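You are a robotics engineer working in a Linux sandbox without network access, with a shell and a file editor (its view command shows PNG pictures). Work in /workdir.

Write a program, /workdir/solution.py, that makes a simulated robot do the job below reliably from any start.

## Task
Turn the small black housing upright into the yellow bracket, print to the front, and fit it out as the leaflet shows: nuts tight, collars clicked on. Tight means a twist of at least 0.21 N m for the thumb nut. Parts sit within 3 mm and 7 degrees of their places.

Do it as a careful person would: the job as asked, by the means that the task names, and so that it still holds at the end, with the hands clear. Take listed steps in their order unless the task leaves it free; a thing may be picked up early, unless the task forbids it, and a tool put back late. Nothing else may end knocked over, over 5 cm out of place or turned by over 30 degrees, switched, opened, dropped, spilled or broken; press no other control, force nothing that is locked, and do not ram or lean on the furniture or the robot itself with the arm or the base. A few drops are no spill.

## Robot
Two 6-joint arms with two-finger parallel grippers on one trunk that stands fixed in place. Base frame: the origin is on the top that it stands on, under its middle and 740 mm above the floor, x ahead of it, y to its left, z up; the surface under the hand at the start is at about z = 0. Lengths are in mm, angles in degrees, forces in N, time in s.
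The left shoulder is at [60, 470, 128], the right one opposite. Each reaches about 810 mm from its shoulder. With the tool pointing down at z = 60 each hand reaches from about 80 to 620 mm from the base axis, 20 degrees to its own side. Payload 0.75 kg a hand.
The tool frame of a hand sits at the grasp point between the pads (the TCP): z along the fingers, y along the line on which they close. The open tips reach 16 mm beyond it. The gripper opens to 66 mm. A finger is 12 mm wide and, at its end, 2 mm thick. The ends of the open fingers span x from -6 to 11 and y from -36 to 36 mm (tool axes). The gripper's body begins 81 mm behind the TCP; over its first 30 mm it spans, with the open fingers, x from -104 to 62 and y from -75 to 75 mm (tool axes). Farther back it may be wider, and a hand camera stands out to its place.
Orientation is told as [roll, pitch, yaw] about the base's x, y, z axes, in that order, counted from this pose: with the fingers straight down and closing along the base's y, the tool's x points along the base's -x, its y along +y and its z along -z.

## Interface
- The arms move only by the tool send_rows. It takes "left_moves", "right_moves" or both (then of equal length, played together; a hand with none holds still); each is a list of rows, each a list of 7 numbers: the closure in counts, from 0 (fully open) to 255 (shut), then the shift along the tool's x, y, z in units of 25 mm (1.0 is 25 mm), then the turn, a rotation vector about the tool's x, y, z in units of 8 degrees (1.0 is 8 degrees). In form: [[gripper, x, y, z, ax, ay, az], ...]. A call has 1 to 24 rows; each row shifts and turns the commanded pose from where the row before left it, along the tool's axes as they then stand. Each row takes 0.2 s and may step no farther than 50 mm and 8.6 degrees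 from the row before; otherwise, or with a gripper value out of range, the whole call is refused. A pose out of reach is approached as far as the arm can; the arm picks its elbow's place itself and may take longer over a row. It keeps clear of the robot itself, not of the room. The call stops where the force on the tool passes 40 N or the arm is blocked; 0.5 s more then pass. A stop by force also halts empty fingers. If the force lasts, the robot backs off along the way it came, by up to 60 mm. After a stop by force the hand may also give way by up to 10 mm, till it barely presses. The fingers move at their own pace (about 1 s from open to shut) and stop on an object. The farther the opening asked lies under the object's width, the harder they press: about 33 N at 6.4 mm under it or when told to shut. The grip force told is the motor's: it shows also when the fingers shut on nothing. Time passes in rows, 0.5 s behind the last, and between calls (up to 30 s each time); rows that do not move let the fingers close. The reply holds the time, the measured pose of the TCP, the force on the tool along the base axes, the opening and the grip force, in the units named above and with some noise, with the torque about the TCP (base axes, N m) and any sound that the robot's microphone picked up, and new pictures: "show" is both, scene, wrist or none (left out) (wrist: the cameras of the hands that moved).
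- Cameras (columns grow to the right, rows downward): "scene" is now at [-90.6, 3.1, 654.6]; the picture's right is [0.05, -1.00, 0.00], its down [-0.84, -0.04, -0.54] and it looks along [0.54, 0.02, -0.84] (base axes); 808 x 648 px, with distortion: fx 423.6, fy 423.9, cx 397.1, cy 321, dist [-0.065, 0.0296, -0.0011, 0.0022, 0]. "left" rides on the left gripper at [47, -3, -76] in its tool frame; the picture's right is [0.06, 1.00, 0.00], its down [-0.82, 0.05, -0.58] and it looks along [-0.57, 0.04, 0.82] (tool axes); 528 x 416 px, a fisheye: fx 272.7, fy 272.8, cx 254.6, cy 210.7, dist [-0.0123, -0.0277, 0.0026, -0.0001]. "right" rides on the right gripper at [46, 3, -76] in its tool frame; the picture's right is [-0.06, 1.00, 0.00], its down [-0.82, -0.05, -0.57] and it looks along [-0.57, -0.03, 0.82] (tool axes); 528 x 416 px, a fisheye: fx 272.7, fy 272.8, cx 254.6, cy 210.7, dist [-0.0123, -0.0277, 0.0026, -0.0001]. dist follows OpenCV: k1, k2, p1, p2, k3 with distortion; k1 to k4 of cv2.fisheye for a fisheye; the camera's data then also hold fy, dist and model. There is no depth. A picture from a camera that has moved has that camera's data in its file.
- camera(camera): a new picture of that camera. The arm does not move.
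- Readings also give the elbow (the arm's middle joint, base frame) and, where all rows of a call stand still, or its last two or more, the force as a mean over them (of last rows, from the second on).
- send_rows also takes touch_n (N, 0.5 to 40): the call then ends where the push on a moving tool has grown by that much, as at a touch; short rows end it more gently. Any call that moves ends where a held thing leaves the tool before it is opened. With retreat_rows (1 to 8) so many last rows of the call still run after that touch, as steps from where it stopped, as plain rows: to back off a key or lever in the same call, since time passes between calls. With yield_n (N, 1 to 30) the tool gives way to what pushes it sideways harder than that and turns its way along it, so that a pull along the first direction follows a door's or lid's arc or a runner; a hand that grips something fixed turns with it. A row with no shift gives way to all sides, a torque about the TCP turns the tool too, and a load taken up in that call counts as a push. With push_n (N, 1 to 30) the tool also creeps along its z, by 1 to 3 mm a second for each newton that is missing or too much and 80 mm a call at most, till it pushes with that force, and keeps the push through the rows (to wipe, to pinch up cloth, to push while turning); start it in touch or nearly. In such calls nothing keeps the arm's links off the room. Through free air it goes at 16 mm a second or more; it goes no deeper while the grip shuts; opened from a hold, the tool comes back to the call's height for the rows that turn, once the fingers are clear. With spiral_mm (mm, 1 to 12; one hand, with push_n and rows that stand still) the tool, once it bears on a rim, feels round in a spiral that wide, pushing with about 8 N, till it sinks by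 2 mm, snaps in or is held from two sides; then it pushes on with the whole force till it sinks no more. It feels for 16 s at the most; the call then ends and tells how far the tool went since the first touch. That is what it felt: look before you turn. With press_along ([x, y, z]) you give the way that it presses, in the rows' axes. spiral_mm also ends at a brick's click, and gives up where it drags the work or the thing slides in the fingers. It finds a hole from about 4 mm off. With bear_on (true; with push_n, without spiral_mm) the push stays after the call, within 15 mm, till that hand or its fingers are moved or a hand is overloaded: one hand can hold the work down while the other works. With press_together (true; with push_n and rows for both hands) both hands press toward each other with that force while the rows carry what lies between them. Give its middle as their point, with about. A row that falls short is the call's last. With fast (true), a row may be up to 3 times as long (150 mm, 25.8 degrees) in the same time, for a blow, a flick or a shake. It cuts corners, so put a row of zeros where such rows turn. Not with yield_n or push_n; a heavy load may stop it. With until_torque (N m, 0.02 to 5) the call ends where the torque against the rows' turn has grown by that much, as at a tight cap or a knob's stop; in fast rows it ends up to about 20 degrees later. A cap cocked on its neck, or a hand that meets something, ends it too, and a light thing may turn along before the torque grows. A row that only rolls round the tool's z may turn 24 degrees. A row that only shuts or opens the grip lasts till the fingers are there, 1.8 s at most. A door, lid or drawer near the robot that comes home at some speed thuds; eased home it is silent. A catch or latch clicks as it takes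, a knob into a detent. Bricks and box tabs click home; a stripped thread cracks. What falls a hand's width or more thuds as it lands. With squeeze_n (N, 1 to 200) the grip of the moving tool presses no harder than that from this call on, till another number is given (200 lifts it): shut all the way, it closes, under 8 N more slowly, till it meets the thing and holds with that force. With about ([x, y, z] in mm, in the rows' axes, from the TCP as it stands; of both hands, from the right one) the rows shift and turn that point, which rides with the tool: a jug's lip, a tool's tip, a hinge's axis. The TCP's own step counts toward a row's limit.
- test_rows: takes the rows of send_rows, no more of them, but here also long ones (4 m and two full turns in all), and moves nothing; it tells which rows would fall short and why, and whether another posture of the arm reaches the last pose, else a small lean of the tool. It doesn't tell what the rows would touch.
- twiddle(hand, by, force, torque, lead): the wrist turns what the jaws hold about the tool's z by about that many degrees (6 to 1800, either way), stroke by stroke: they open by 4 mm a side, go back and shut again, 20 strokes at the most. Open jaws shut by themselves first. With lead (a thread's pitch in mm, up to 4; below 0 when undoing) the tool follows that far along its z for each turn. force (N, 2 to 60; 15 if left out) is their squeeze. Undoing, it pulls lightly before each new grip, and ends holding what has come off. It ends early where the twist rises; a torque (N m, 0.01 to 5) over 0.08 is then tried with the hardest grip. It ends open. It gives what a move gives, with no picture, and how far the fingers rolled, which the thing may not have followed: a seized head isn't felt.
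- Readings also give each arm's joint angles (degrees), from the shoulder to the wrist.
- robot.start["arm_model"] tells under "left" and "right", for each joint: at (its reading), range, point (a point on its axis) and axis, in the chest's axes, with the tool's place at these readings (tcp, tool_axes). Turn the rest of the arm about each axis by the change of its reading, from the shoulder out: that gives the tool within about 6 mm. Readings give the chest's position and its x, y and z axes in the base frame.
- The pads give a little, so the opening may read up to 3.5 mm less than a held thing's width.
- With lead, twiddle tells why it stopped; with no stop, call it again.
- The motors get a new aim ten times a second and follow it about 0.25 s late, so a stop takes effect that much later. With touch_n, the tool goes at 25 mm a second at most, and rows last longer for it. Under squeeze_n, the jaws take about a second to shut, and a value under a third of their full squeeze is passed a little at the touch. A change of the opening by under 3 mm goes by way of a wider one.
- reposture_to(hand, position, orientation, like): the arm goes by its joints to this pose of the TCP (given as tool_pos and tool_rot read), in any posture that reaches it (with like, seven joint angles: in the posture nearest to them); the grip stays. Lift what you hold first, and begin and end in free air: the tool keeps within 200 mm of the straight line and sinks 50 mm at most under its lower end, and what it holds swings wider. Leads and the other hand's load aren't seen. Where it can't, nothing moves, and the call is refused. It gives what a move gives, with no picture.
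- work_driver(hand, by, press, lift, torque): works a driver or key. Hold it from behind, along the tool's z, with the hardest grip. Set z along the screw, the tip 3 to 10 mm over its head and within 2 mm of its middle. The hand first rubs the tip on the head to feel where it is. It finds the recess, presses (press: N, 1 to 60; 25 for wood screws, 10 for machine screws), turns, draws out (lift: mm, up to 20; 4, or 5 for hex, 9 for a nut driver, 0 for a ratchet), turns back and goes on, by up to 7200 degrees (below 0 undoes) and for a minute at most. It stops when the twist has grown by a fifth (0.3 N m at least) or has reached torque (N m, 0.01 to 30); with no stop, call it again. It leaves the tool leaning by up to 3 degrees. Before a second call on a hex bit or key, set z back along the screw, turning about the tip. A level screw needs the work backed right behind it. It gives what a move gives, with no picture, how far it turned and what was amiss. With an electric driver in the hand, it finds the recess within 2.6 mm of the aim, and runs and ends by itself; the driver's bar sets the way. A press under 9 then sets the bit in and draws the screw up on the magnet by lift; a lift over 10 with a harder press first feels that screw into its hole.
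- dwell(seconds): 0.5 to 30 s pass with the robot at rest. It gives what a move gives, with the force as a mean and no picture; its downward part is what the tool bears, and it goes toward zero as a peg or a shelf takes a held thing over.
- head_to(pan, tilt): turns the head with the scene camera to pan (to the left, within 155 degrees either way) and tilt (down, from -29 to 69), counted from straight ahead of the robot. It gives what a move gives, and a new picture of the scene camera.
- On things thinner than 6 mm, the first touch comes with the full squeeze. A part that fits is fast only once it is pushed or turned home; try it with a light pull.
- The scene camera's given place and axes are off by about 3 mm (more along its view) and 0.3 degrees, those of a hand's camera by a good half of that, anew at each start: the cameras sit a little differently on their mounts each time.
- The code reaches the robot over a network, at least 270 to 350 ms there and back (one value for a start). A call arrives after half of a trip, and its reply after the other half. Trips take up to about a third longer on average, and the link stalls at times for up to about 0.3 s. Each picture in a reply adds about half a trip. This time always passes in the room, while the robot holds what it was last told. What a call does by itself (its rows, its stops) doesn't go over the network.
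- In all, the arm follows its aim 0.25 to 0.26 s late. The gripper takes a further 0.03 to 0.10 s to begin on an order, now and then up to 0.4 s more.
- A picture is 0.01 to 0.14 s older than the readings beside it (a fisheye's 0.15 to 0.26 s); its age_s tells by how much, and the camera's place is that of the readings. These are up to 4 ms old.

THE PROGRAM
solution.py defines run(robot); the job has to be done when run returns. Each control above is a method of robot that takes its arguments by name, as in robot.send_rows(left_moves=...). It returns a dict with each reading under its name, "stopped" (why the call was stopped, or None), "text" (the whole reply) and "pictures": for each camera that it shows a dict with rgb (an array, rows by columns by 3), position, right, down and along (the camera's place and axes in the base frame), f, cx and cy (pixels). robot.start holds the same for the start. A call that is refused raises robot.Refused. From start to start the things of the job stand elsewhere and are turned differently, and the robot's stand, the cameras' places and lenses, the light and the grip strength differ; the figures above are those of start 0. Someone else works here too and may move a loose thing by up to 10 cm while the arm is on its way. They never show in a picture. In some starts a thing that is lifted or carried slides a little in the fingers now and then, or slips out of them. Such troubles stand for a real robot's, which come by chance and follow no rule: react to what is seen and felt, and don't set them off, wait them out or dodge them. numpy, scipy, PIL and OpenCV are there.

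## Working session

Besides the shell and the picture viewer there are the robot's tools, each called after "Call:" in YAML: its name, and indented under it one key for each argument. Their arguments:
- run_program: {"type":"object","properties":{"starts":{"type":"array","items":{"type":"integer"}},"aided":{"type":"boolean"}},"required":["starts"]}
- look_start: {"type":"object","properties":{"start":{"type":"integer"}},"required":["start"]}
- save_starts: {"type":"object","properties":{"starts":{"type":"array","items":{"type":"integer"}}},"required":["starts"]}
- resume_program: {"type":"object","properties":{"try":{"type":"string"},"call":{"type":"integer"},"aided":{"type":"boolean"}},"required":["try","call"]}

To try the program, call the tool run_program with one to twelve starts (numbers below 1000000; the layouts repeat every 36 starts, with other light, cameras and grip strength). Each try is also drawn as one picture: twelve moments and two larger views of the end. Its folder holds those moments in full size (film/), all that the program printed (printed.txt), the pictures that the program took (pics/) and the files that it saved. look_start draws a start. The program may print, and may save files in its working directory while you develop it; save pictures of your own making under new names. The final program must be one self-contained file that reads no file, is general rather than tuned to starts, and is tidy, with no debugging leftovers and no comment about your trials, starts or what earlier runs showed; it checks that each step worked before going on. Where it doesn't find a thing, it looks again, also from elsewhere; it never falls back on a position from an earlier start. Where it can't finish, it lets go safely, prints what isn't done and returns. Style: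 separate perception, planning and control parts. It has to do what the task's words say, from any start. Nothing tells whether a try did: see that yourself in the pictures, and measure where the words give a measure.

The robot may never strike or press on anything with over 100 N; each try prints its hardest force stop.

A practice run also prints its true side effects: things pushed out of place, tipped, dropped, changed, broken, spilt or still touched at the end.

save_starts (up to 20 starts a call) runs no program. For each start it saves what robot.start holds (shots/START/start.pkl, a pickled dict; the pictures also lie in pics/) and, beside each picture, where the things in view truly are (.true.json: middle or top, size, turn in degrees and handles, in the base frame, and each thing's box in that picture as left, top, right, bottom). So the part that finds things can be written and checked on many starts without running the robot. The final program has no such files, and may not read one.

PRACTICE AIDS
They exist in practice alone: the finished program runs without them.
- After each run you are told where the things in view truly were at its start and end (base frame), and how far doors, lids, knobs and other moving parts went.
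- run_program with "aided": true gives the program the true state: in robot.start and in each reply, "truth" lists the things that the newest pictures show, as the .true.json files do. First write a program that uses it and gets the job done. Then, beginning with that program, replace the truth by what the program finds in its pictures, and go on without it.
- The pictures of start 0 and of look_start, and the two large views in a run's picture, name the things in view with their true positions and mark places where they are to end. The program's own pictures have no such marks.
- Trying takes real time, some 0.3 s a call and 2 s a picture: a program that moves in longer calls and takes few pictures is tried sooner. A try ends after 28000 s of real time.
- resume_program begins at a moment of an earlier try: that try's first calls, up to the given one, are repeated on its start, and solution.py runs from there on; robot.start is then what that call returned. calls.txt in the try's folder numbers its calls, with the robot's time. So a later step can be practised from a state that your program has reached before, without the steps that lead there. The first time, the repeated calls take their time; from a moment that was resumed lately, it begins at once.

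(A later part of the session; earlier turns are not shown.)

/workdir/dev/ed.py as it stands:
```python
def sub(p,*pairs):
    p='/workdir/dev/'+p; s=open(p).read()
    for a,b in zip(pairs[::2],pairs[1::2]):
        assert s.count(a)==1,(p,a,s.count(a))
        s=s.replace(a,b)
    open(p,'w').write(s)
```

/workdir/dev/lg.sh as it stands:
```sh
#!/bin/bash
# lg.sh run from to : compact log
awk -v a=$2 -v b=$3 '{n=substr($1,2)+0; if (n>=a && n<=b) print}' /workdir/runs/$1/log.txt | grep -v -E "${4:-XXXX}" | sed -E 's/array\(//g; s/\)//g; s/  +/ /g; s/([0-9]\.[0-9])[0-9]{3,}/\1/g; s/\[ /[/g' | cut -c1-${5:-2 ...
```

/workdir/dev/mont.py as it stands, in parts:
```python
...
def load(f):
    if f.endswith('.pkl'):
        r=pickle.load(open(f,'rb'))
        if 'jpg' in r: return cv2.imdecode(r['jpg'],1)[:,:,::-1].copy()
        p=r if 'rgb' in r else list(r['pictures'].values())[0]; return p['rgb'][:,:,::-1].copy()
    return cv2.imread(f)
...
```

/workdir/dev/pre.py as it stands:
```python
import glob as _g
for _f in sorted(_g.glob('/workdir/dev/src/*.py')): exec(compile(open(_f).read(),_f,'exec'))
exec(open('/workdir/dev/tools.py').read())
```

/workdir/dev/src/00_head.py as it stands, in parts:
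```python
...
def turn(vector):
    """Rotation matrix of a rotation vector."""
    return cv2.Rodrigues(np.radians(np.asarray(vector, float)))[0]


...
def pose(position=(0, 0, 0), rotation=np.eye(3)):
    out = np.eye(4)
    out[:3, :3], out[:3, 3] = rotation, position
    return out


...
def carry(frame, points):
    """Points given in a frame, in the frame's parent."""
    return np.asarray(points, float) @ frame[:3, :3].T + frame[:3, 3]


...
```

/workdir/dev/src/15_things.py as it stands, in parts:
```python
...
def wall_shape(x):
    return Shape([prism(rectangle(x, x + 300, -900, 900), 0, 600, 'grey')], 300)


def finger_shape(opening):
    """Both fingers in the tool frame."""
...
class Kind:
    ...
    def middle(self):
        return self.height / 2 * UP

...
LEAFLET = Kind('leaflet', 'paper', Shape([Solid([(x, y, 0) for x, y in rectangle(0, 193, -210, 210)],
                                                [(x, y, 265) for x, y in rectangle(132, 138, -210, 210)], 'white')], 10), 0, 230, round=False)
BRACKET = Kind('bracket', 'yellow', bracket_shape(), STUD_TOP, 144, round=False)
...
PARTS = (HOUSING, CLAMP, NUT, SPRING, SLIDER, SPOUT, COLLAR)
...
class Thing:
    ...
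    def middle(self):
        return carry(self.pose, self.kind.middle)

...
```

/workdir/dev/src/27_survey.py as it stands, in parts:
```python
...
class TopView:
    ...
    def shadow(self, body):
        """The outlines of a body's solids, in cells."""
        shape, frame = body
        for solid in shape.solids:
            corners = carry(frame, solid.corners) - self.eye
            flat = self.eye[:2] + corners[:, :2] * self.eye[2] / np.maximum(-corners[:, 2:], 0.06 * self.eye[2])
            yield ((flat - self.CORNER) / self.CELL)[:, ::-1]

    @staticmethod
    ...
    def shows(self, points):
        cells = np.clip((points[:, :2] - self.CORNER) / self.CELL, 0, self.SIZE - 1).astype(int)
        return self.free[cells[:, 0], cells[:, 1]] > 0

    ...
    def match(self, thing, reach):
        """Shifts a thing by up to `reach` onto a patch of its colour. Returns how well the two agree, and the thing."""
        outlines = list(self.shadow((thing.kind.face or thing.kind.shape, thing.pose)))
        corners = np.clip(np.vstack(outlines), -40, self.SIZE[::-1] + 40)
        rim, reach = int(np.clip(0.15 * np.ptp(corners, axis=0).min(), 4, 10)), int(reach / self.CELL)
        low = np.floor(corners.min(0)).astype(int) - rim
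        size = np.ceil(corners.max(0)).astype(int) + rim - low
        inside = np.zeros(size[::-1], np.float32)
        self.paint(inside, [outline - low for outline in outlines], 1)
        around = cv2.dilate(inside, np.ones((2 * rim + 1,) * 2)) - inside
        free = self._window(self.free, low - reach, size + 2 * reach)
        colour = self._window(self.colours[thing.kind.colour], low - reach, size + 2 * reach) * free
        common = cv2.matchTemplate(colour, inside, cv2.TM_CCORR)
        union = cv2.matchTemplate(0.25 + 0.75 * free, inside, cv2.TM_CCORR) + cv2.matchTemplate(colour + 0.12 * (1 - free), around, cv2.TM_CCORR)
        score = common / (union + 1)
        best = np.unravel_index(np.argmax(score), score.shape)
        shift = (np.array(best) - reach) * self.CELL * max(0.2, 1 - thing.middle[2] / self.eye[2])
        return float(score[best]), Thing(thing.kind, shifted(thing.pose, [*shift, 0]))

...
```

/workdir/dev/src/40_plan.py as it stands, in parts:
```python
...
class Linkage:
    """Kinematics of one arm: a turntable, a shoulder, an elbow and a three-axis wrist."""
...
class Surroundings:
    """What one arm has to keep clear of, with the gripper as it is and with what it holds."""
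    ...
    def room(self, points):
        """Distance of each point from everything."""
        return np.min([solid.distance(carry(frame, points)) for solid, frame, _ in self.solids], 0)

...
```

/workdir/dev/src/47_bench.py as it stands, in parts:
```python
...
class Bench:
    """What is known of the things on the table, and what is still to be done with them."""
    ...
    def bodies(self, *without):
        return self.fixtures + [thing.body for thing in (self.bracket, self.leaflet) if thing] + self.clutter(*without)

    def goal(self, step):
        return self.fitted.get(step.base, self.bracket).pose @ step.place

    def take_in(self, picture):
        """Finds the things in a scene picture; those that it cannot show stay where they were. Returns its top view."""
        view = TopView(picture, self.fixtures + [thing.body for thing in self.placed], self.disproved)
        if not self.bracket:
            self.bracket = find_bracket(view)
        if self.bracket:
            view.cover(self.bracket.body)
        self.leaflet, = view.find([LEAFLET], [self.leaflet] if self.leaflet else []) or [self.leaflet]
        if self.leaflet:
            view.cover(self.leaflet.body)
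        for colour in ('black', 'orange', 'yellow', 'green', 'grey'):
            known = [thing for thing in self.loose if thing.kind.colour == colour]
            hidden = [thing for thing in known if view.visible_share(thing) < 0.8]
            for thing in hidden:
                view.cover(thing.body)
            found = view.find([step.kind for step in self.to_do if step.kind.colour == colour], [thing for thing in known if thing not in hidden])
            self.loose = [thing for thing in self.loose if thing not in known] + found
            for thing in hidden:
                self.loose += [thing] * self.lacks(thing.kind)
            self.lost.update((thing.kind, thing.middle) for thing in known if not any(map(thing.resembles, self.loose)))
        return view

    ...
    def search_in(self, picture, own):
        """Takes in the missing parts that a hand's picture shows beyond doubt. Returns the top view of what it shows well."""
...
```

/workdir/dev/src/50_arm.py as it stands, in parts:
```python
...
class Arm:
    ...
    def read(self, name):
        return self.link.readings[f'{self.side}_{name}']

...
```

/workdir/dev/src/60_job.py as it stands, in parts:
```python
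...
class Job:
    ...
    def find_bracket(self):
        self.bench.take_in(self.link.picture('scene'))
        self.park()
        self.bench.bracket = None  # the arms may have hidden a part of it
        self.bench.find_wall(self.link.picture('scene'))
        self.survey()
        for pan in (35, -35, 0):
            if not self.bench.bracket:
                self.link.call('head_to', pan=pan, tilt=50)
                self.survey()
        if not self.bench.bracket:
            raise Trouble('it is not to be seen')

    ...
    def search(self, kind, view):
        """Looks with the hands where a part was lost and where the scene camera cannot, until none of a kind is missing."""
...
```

View /workdir/dev/v.jpg

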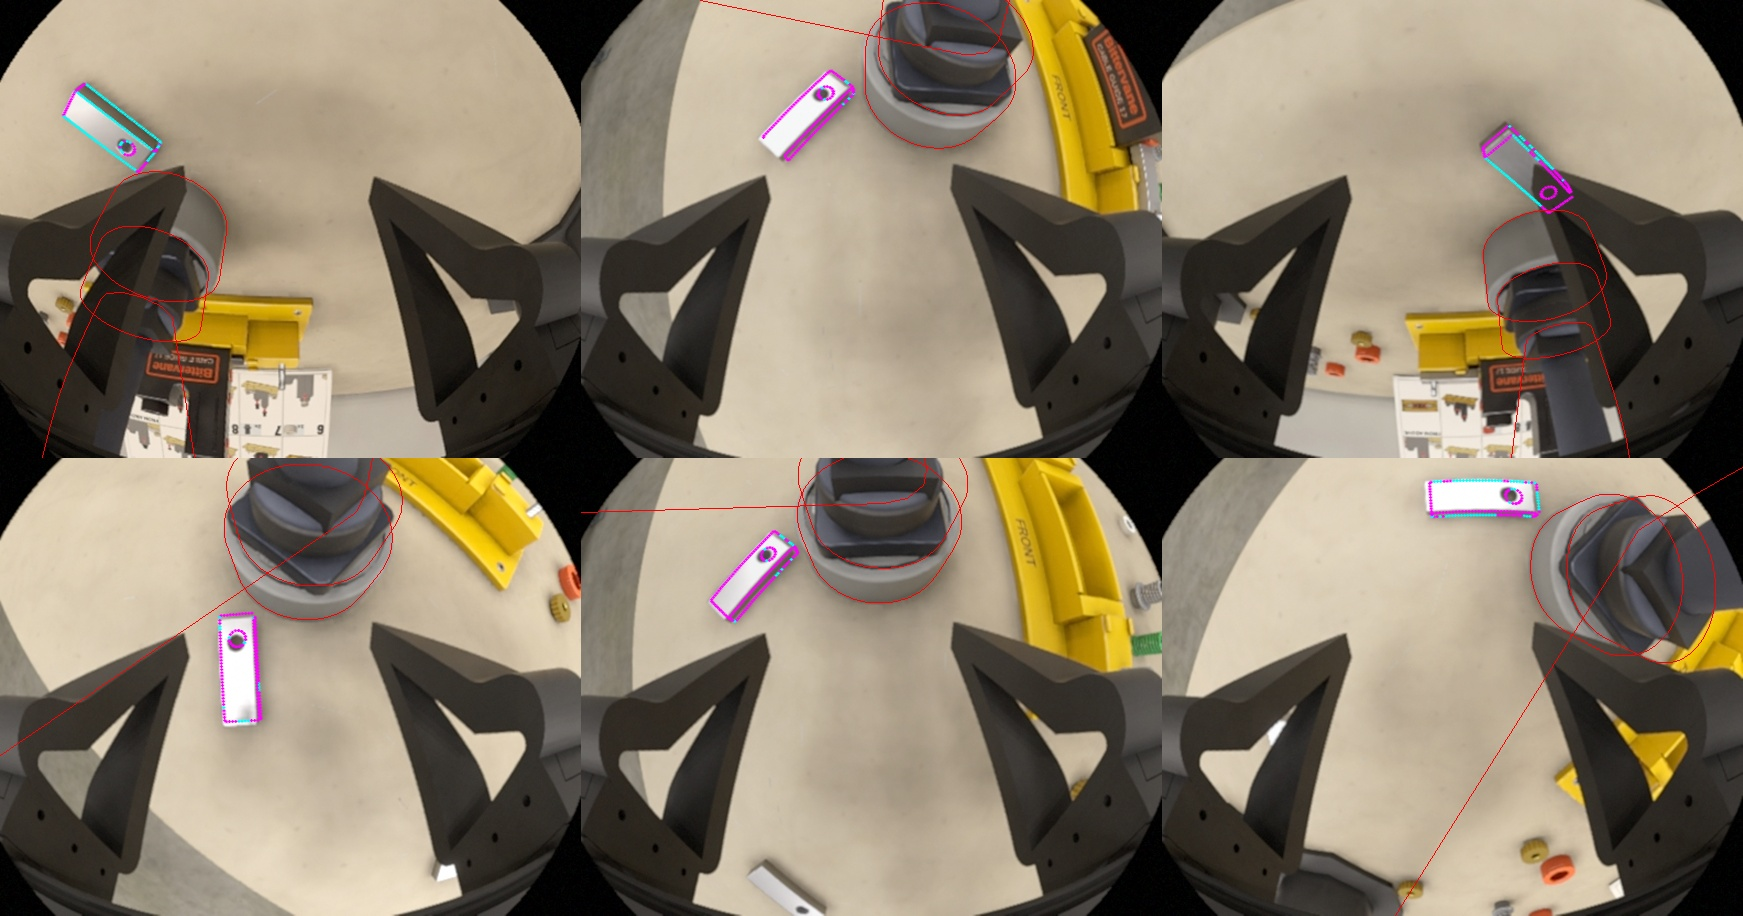

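```bash
cd /workdir/dev; cat > /tmp/e.py <<'EOF'
from ed import sub
sub('src/27_survey.py',
'''        """The outlines of a body's solids, in cells."""
        shape, frame = body
        for solid in shape.solids:
            corners = carry(frame, solid.corners) - self.eye
            flat = self.eye[:2] + corners[:, :2] * self.eye[2] / np.maximum(-corners[:, 2:], 0.06 * self.eye[2])
            yield ((flat - self.CORNER) / self.CELL)[:, ::-1]
''', '''        """The outlines of a body's solids, as far as they are below the camera, in cells."""
        (shape, frame), ceiling = body, 0.92 * self.eye[2]
        for solid in shape.solids:
            corners = carry(frame, solid.corners)
            below, above = corners[corners[:, 2] < ceiling], corners[corners[:, 2] >= ceiling, None]
            cuts = below + (above - below) * (ceiling - below[:, 2:]) / (above - below)[..., 2:]
            corners = np.vstack([below, *cuts]) - self.eye
            if len(corners):
                yield ((self.eye[:2] - corners[:, :2] * self.eye[2] / corners[:, 2:] - self.CORNER) / self.CELL)[:, ::-1]
''',
'''        outlines = list(self.shadow((thing.kind.face or thing.kind.shape, thing.pose)))
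''', '''        if not (outlines := list(self.shadow((thing.kind.face or thing.kind.shape, thing.pose)))):
            return 0.0, thing
''')
sub('src/47_bench.py',
'''            self.loose = [thing for thing in self.loose if thing not in known] + found
''', '''            self.loose = [thing for thing in self.loose if thing not in known]
            self.loose += [thing for thing in found if Surroundings(None, self.bodies(), 0).room([thing.middle])[0] > 2]
''')
sub('src/60_job.py',
"self.bench.bracket = None  # the arms may have hidden a part of it", "self.bench.bracket, self.bench.loose = None, []  # the arms may have hidden them in part")
EOF
PYTHONPATH=. python3 /tmp/e.py; cat > t53.py <<'EOF'
exec(open('t47.py').read().split("if __name__")[0])
def log(*a): pass
for f in sorted(glob.glob('/workdir/runs/029_start134/k0[12]*search.pkl'))[:22]+sorted(glob.glob('/workdir/runs/02[78]_start134/k*search.pkl')):
    p=KP(f); b=Bench({h:Linkage(S['arm_model'][h],np.array(S['chest position'])) for h in('left','right')}) if (S:=pickle.load(open('/workdir/shots/26/start.pkl','rb'))) else 0
    b.bracket=Thing(BRACKET,p.B); b.leaflet=Thing(LEAFLET,pose([374,1,0],turn([0,0,2]))); b.fixtures.append((wall_shape(635),pose()))
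    b.loose=[Thing(KINDS[k],q) for k,q in p.loose if not (k=='toe clamp' and (abs(q[1,3])<100 or q[0,3]>300))] if (KINDS:={k.name:k for k in PARTS}) else 0
    if '029' in f:
        for s in b.steps[:2]: b.fitted[s.name]=Thing(s.kind,b.goal(s))
    n=len(b.loose); v=b.search_in(p,[(finger_shape(p.w),p.tool)])
    print(f[14:33],p.pose[:3,3].round(),v.shows(np.array([[-91,-22,10.]])),[(t.kind.name,t.middle.round()) for t in b.loose[n:]])
EOF
python3 t53.py | sed 's/array//' | awk '/True|clamp/'
```

```text
029_start134/k0140_ [-173.   80.  166.] [ True] []
029_start134/k0156_ [-57. -86. 207.] [ True] []
029_start134/k0177_ [-96. -57. 201.] [ True] []
029_start134/k0217_ [-170.   80.  162.] [ True] []
027_start134/k0035_ [-84. -53. 198.] [ True] []
027_start134/k0041_ [-56.  87. 201.] [ True] []
027_start134/k0065_ [ -16. -105.  201.] [ True] []
027_start134/k0077_ [-73. -79. 200.] [False] [('toe clamp', ([-94., -23.,   6.]))]
028_start134/k0035_ [-86. -53. 199.] [ True] []
028_start134/k0041_ [-55.  85. 200.] [ True] []
028_start134/k0065_ [ -17. -106.  202.] [ True] []
028_start134/k0153_ [-166.  -75.  167.] [ True] []
```

```bash
cd /workdir/dev; ./lg.sh 029_start83 445 560 'patch|SURVEY|lower|localise' 140 | head -75
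```

```text
[447] silhouettes [0.79]
[447] edges [(0.92, 68, [-0.7, -0.1, 0.8, -0. , -0.1, -0. ]]
[447] measure slider [-0.7 -0.1 0.8 -0. -0.1 -0. ]
[452] closed 20.4 [1.1 -0.2 0.8 0.2 0. -0.1]
[456] load 0.5 [-0.2 0. 0. ] [0.1 -0.8 -0. ]
[456] seat 0.77 40 [-0.9 0.6 0.1 0. -0. -0.1]
[460] load 0.62 [-0.2 0. 0. ] [0.1 -0.6 -0. ]
[460] seat 0.73 35 [-1.1 0.1 0.1 0. -0. -0.1]
[464] tip 0 [-4.8 0.4 -1.9] F [3.3, -6.1, 4.6]
[465] tip 0 [-2.6 -0.4 -4.5] F [3.0, -7.0, 3.8]
[466] tip 0 [-2.1 0.4 -4.3] F [4.9, -10.3, 5.1]
[467] tip 0 [-1. 1. -4.] F [6.5, -15.7, 6.1]
[468] tip 0 [1.9 0.9 -2.2] F [7.2, -13.5, 4.8]
[469] tip 0 [5.2 0.7 -1. ] F [4.6, -10.5, 4.7]
[469] tipped 0 [5.2 0.7 -1. ] F [4.6, -10.5, 4.7]
[470] NOT IN slider
[474] load 0.4 [-4.5 -0.2 -0.1] [0.1 -16.7 0. ]
[474] TROUBLE fit the slider there is no clear route
[477] load 0.44 [-1. 0.2 0.2] [-0.3 -11.5 -0.1]
[480] load 0.42 [-0.7 0.2 2.5] [-0. -0.9 -0. ]
[484] down [0.5 0.9 -4.9 0.2 -0.1 -0.1] [1.4, -1.4, 3.1]
[491] PLAN slider [132. 125.3 0. ] [('left', [-15., 22., -0.], [304.7, -20. , 178.5], 25]
[494] silhouettes [0.68]
[494] edges [(0.97, 64, [-0.6, 0.7, -0.1, 0. , -0. , 0. ]]
[494] measure slider [-2.1 -0.8 -0.1 0. -0. 0. ]
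[500] closed 20.8 [0.4 -0.3 1.9 -0.6 0.1 -0.5]
[504] load 0.81 [-0.9 -0.1 0.2] [0. 0.1 -0. ]
[504] seat 0.56 27 [-1.8 -0.6 -0. -0. 0. 0.1]
[508] load 0.89 [-0.7 -0.1 -0.3] [0. 0.1 -0. ]
[508] seat 0.52 37 [0.1 0.6 0. 0. -0. 0.1]
[512] tip 0 [-2.3 -1.2 -5.6] F [5.9, -7.4, 12.0]
[512] tipped 0 [-2.3 -1.2 -5.6] F [5.9, -7.4, 12.0]
[516] load 0.96 [-0.4 -0. -0.3] [-0. -0.1 -0. ]
[517] feel 0 [-0.2 0.1 2.6] F [4.6, -9.7, 3.4]
[519] feel 1 [-1.2 0. 6.2] F [0.4, -2.7, 4.3]
[521] feel 2 [-1.4 0.3 6.4] F [-2.4, 1.2, 1.6]
[523] feel 3 [0.8 -1.5 10.7] F [0.2, -0.6, 0.5]
[524] feel 3 [-0. -2.3 8.6] F [0.5, 0.4, 1.9]
[525] feel 3 [0.3 -2.1 8.1] F [-0.3, -1.4, 9.8]
[527] feel 4 [1.4 1.7 10.8] F [3.0, -7.5, 2.5]
[528] feel 4 [0.3 1.2 8. ] F [2.4, -7.9, 2.4]
[529] feel 4 [0.2 0.8 7.5] F [1.3, -6.6, 4.6]
[531] feel 5 [-1. -0.3 5.7] F [-1.2, 2.8, 1.0]
[532] feel 5 [0.6 -0.3 2.4] F [0.2, -2.4, 12.9]
[533] feel 5 [0.6 -0.5 2.4] F [0.9, -1.0, 11.2]
[535] feel 6 [0.9 -0.9 2.5] F [-1.4, 1.2, 6.0]
[536] feel 6 [1.6 -1.2 2.4] F [-1.9, -1.5, 13.6]
[538] feel 7 [-0.1 -0.1 2.8] F [5.4, -14.1, 1.5]
[540] feel 8 [-1.2 -1.7 7.3] F [0.6, -0.5, 9.5]
[541] feel 8 [0.2 -1.3 6.2] F [0.2, -0.1, 4.3]
[543] feel 9 [2.3 0.8 8.8] F [-0.9, -1.7, 4.8]
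[544] feel 9 [1.3 -0. 5.6] F [0.7, -2.9, 2.4]
[545] feel 9 [1.3 -0.6 2.4] F [-0.5, -0.9, 11.6]
[546] feel 9 [1.5 -0.7 2.4] F [-0.6, -1.4, 13.6]
[548] feel 10 [-0.3 0.1 3.1] F [7.6, -15.7, 3.4]
[550] feel 11 [0.6 -0.8 2.3] F [-1.9, -0.5, 9.5]
[551] feel 11 [0.7 -0.9 2.2] F [-1.6, 1.1, 14.4]
[553] feel 12 [-1.1 0.9 7.5] F [3.7, -12.0, 3.7]
[555] feel 13 [-3.4 -2.3 7.8] F [0.9, -0.4, 2.8]
[556] feel 13 [-2.3 -2.4 7.3] F [-1.3, -0.8, 12.6]
[558] NOT IN slider
```

```bash
cd /workdir/dev; wc -l src/*.py; cat b.sh; ls /workdir /workdir/runs | head -80; cat t53.py; cat t52.py
```

```text
    83 src/00_head.py
   120 src/10_shapes.py
   157 src/15_things.py
   238 src/20_vision.py
    53 src/25_locate.py
   215 src/27_survey.py
    59 src/30_calib.py
   190 src/40_plan.py
   174 src/45_choose.py
   205 src/47_bench.py
   328 src/50_arm.py
   404 src/60_job.py
  2226 total
#!/bin/bash
cd /workdir/dev; cat src/*.py exp/h.py "$@" > /workdir/solution.py; python3 -m py_compile /workdir/solution.py
/workdir:
__pycache__
dev
pics
runs
shots
solution.py
start0

/workdir/runs:
002_start1
004_start0
005_start24
006_start28
006_start3
006_start34
007_start0
008_start0
008_start11
008_start13
008_start2
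008_start5
008_start8
009_start0
010_start0
011_start0
012_start0
013_start0
014_start0
015_start0
016_start0
016_start2
017_start0
018_start0
018_start11
018_start13
018_start2
018_start5
018_start8
019_start0
020_start0
020_start11
020_start13
020_start2
020_start5
020_start8
021_start10
021_start13
021_start16
021_start19
021_start3
021_start5
022_start0
024_start36
024_start40
024_start57
024_start62
025_start73
025_start74
025_start75
025_start98
026_start74
027_start111
027_start134
027_start76
027_start77
028_start134
028_start78
028_start79
028_start80
028_start81
029_start134
029_start82
029_start83
029_start84
029_start85
029_start86
exec(open('t47.py').read().split("if __name__")[0])
def log(*a): pass
for f in sorted(glob.glob('/workdir/runs/029_start134/k0[12]*search.pkl'))[:22]+sorted(glob.glob('/workdir/runs/02[78]_start134/k*search.pkl')):
    p=KP(f); b=Bench({h:Linkage(S['arm_model'][h],np.array(S['chest position'])) for h in('left','right')}) if (S:=pickle.load(open('/workdir/shots/26/start.pkl','rb'))) else 0
    b.bracket=Thing(BRACKET,p.B); b.leaflet=Thing(LEAFLET,pose([374,1,0],turn([0,0,2]))); b.fixtures.append((wall_shape(635),pose()))
    b.loose=[Thing(KINDS[k],q) for k,q in p.loose if not (k=='toe clamp' and (abs(q[1,3])<100 or q[0,3]>300))] if (KINDS:={k.name:k for k in PARTS}) else 0
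    if '029' in f:
        for s in b.steps[:2]: b.fitted[s.name]=Thing(s.kind,b.goal(s))
    n=len(b.loose); v=b.search_in(p,[(finger_shape(p.w),p.tool)])
    print(f[14:33],p.pose[:3,3].round(),v.shows(np.array([[-91,-22,10.]])),[(t.kind.name,t.middle.round()) for t in b.loose[n:]])
exec(open('pre.py').read())
def log(*a): print(*a)
ims=[]
R=(robot_shape([np.array([60,470,128]),np.array([60,-470,128])]),pose())
C=(CLAMP.shape,pose([-91,-22,0],turn([0,0,45])))
for run,n in (('029_start134',217),('029_start134',233),('029_start134',249),('027_start134',35),('027_start134',65),('027_start134',77)):
    p=KP(glob.glob(f'/workdir/runs/{run}/k{n:04d}*')[0]); 
    im=draw(p,[([C],[R])],sc=1.1,gamma=.7)
    for s in R[0].solids[:3]:
        cv2.polylines(im,[cv2.convexHull(np.int32(p.project(np.vstack([a+np.outer(np.linspace(0,1,30),b-a) for a,b in s.edges]))*1.1))],True,(0,0,255))
    ims.append(im); print(p.pose[:3,3])
cv2.imwrite('v.jpg',np.vstack([np.hstack(ims[:3]),np.hstack(ims[3:])]))
```

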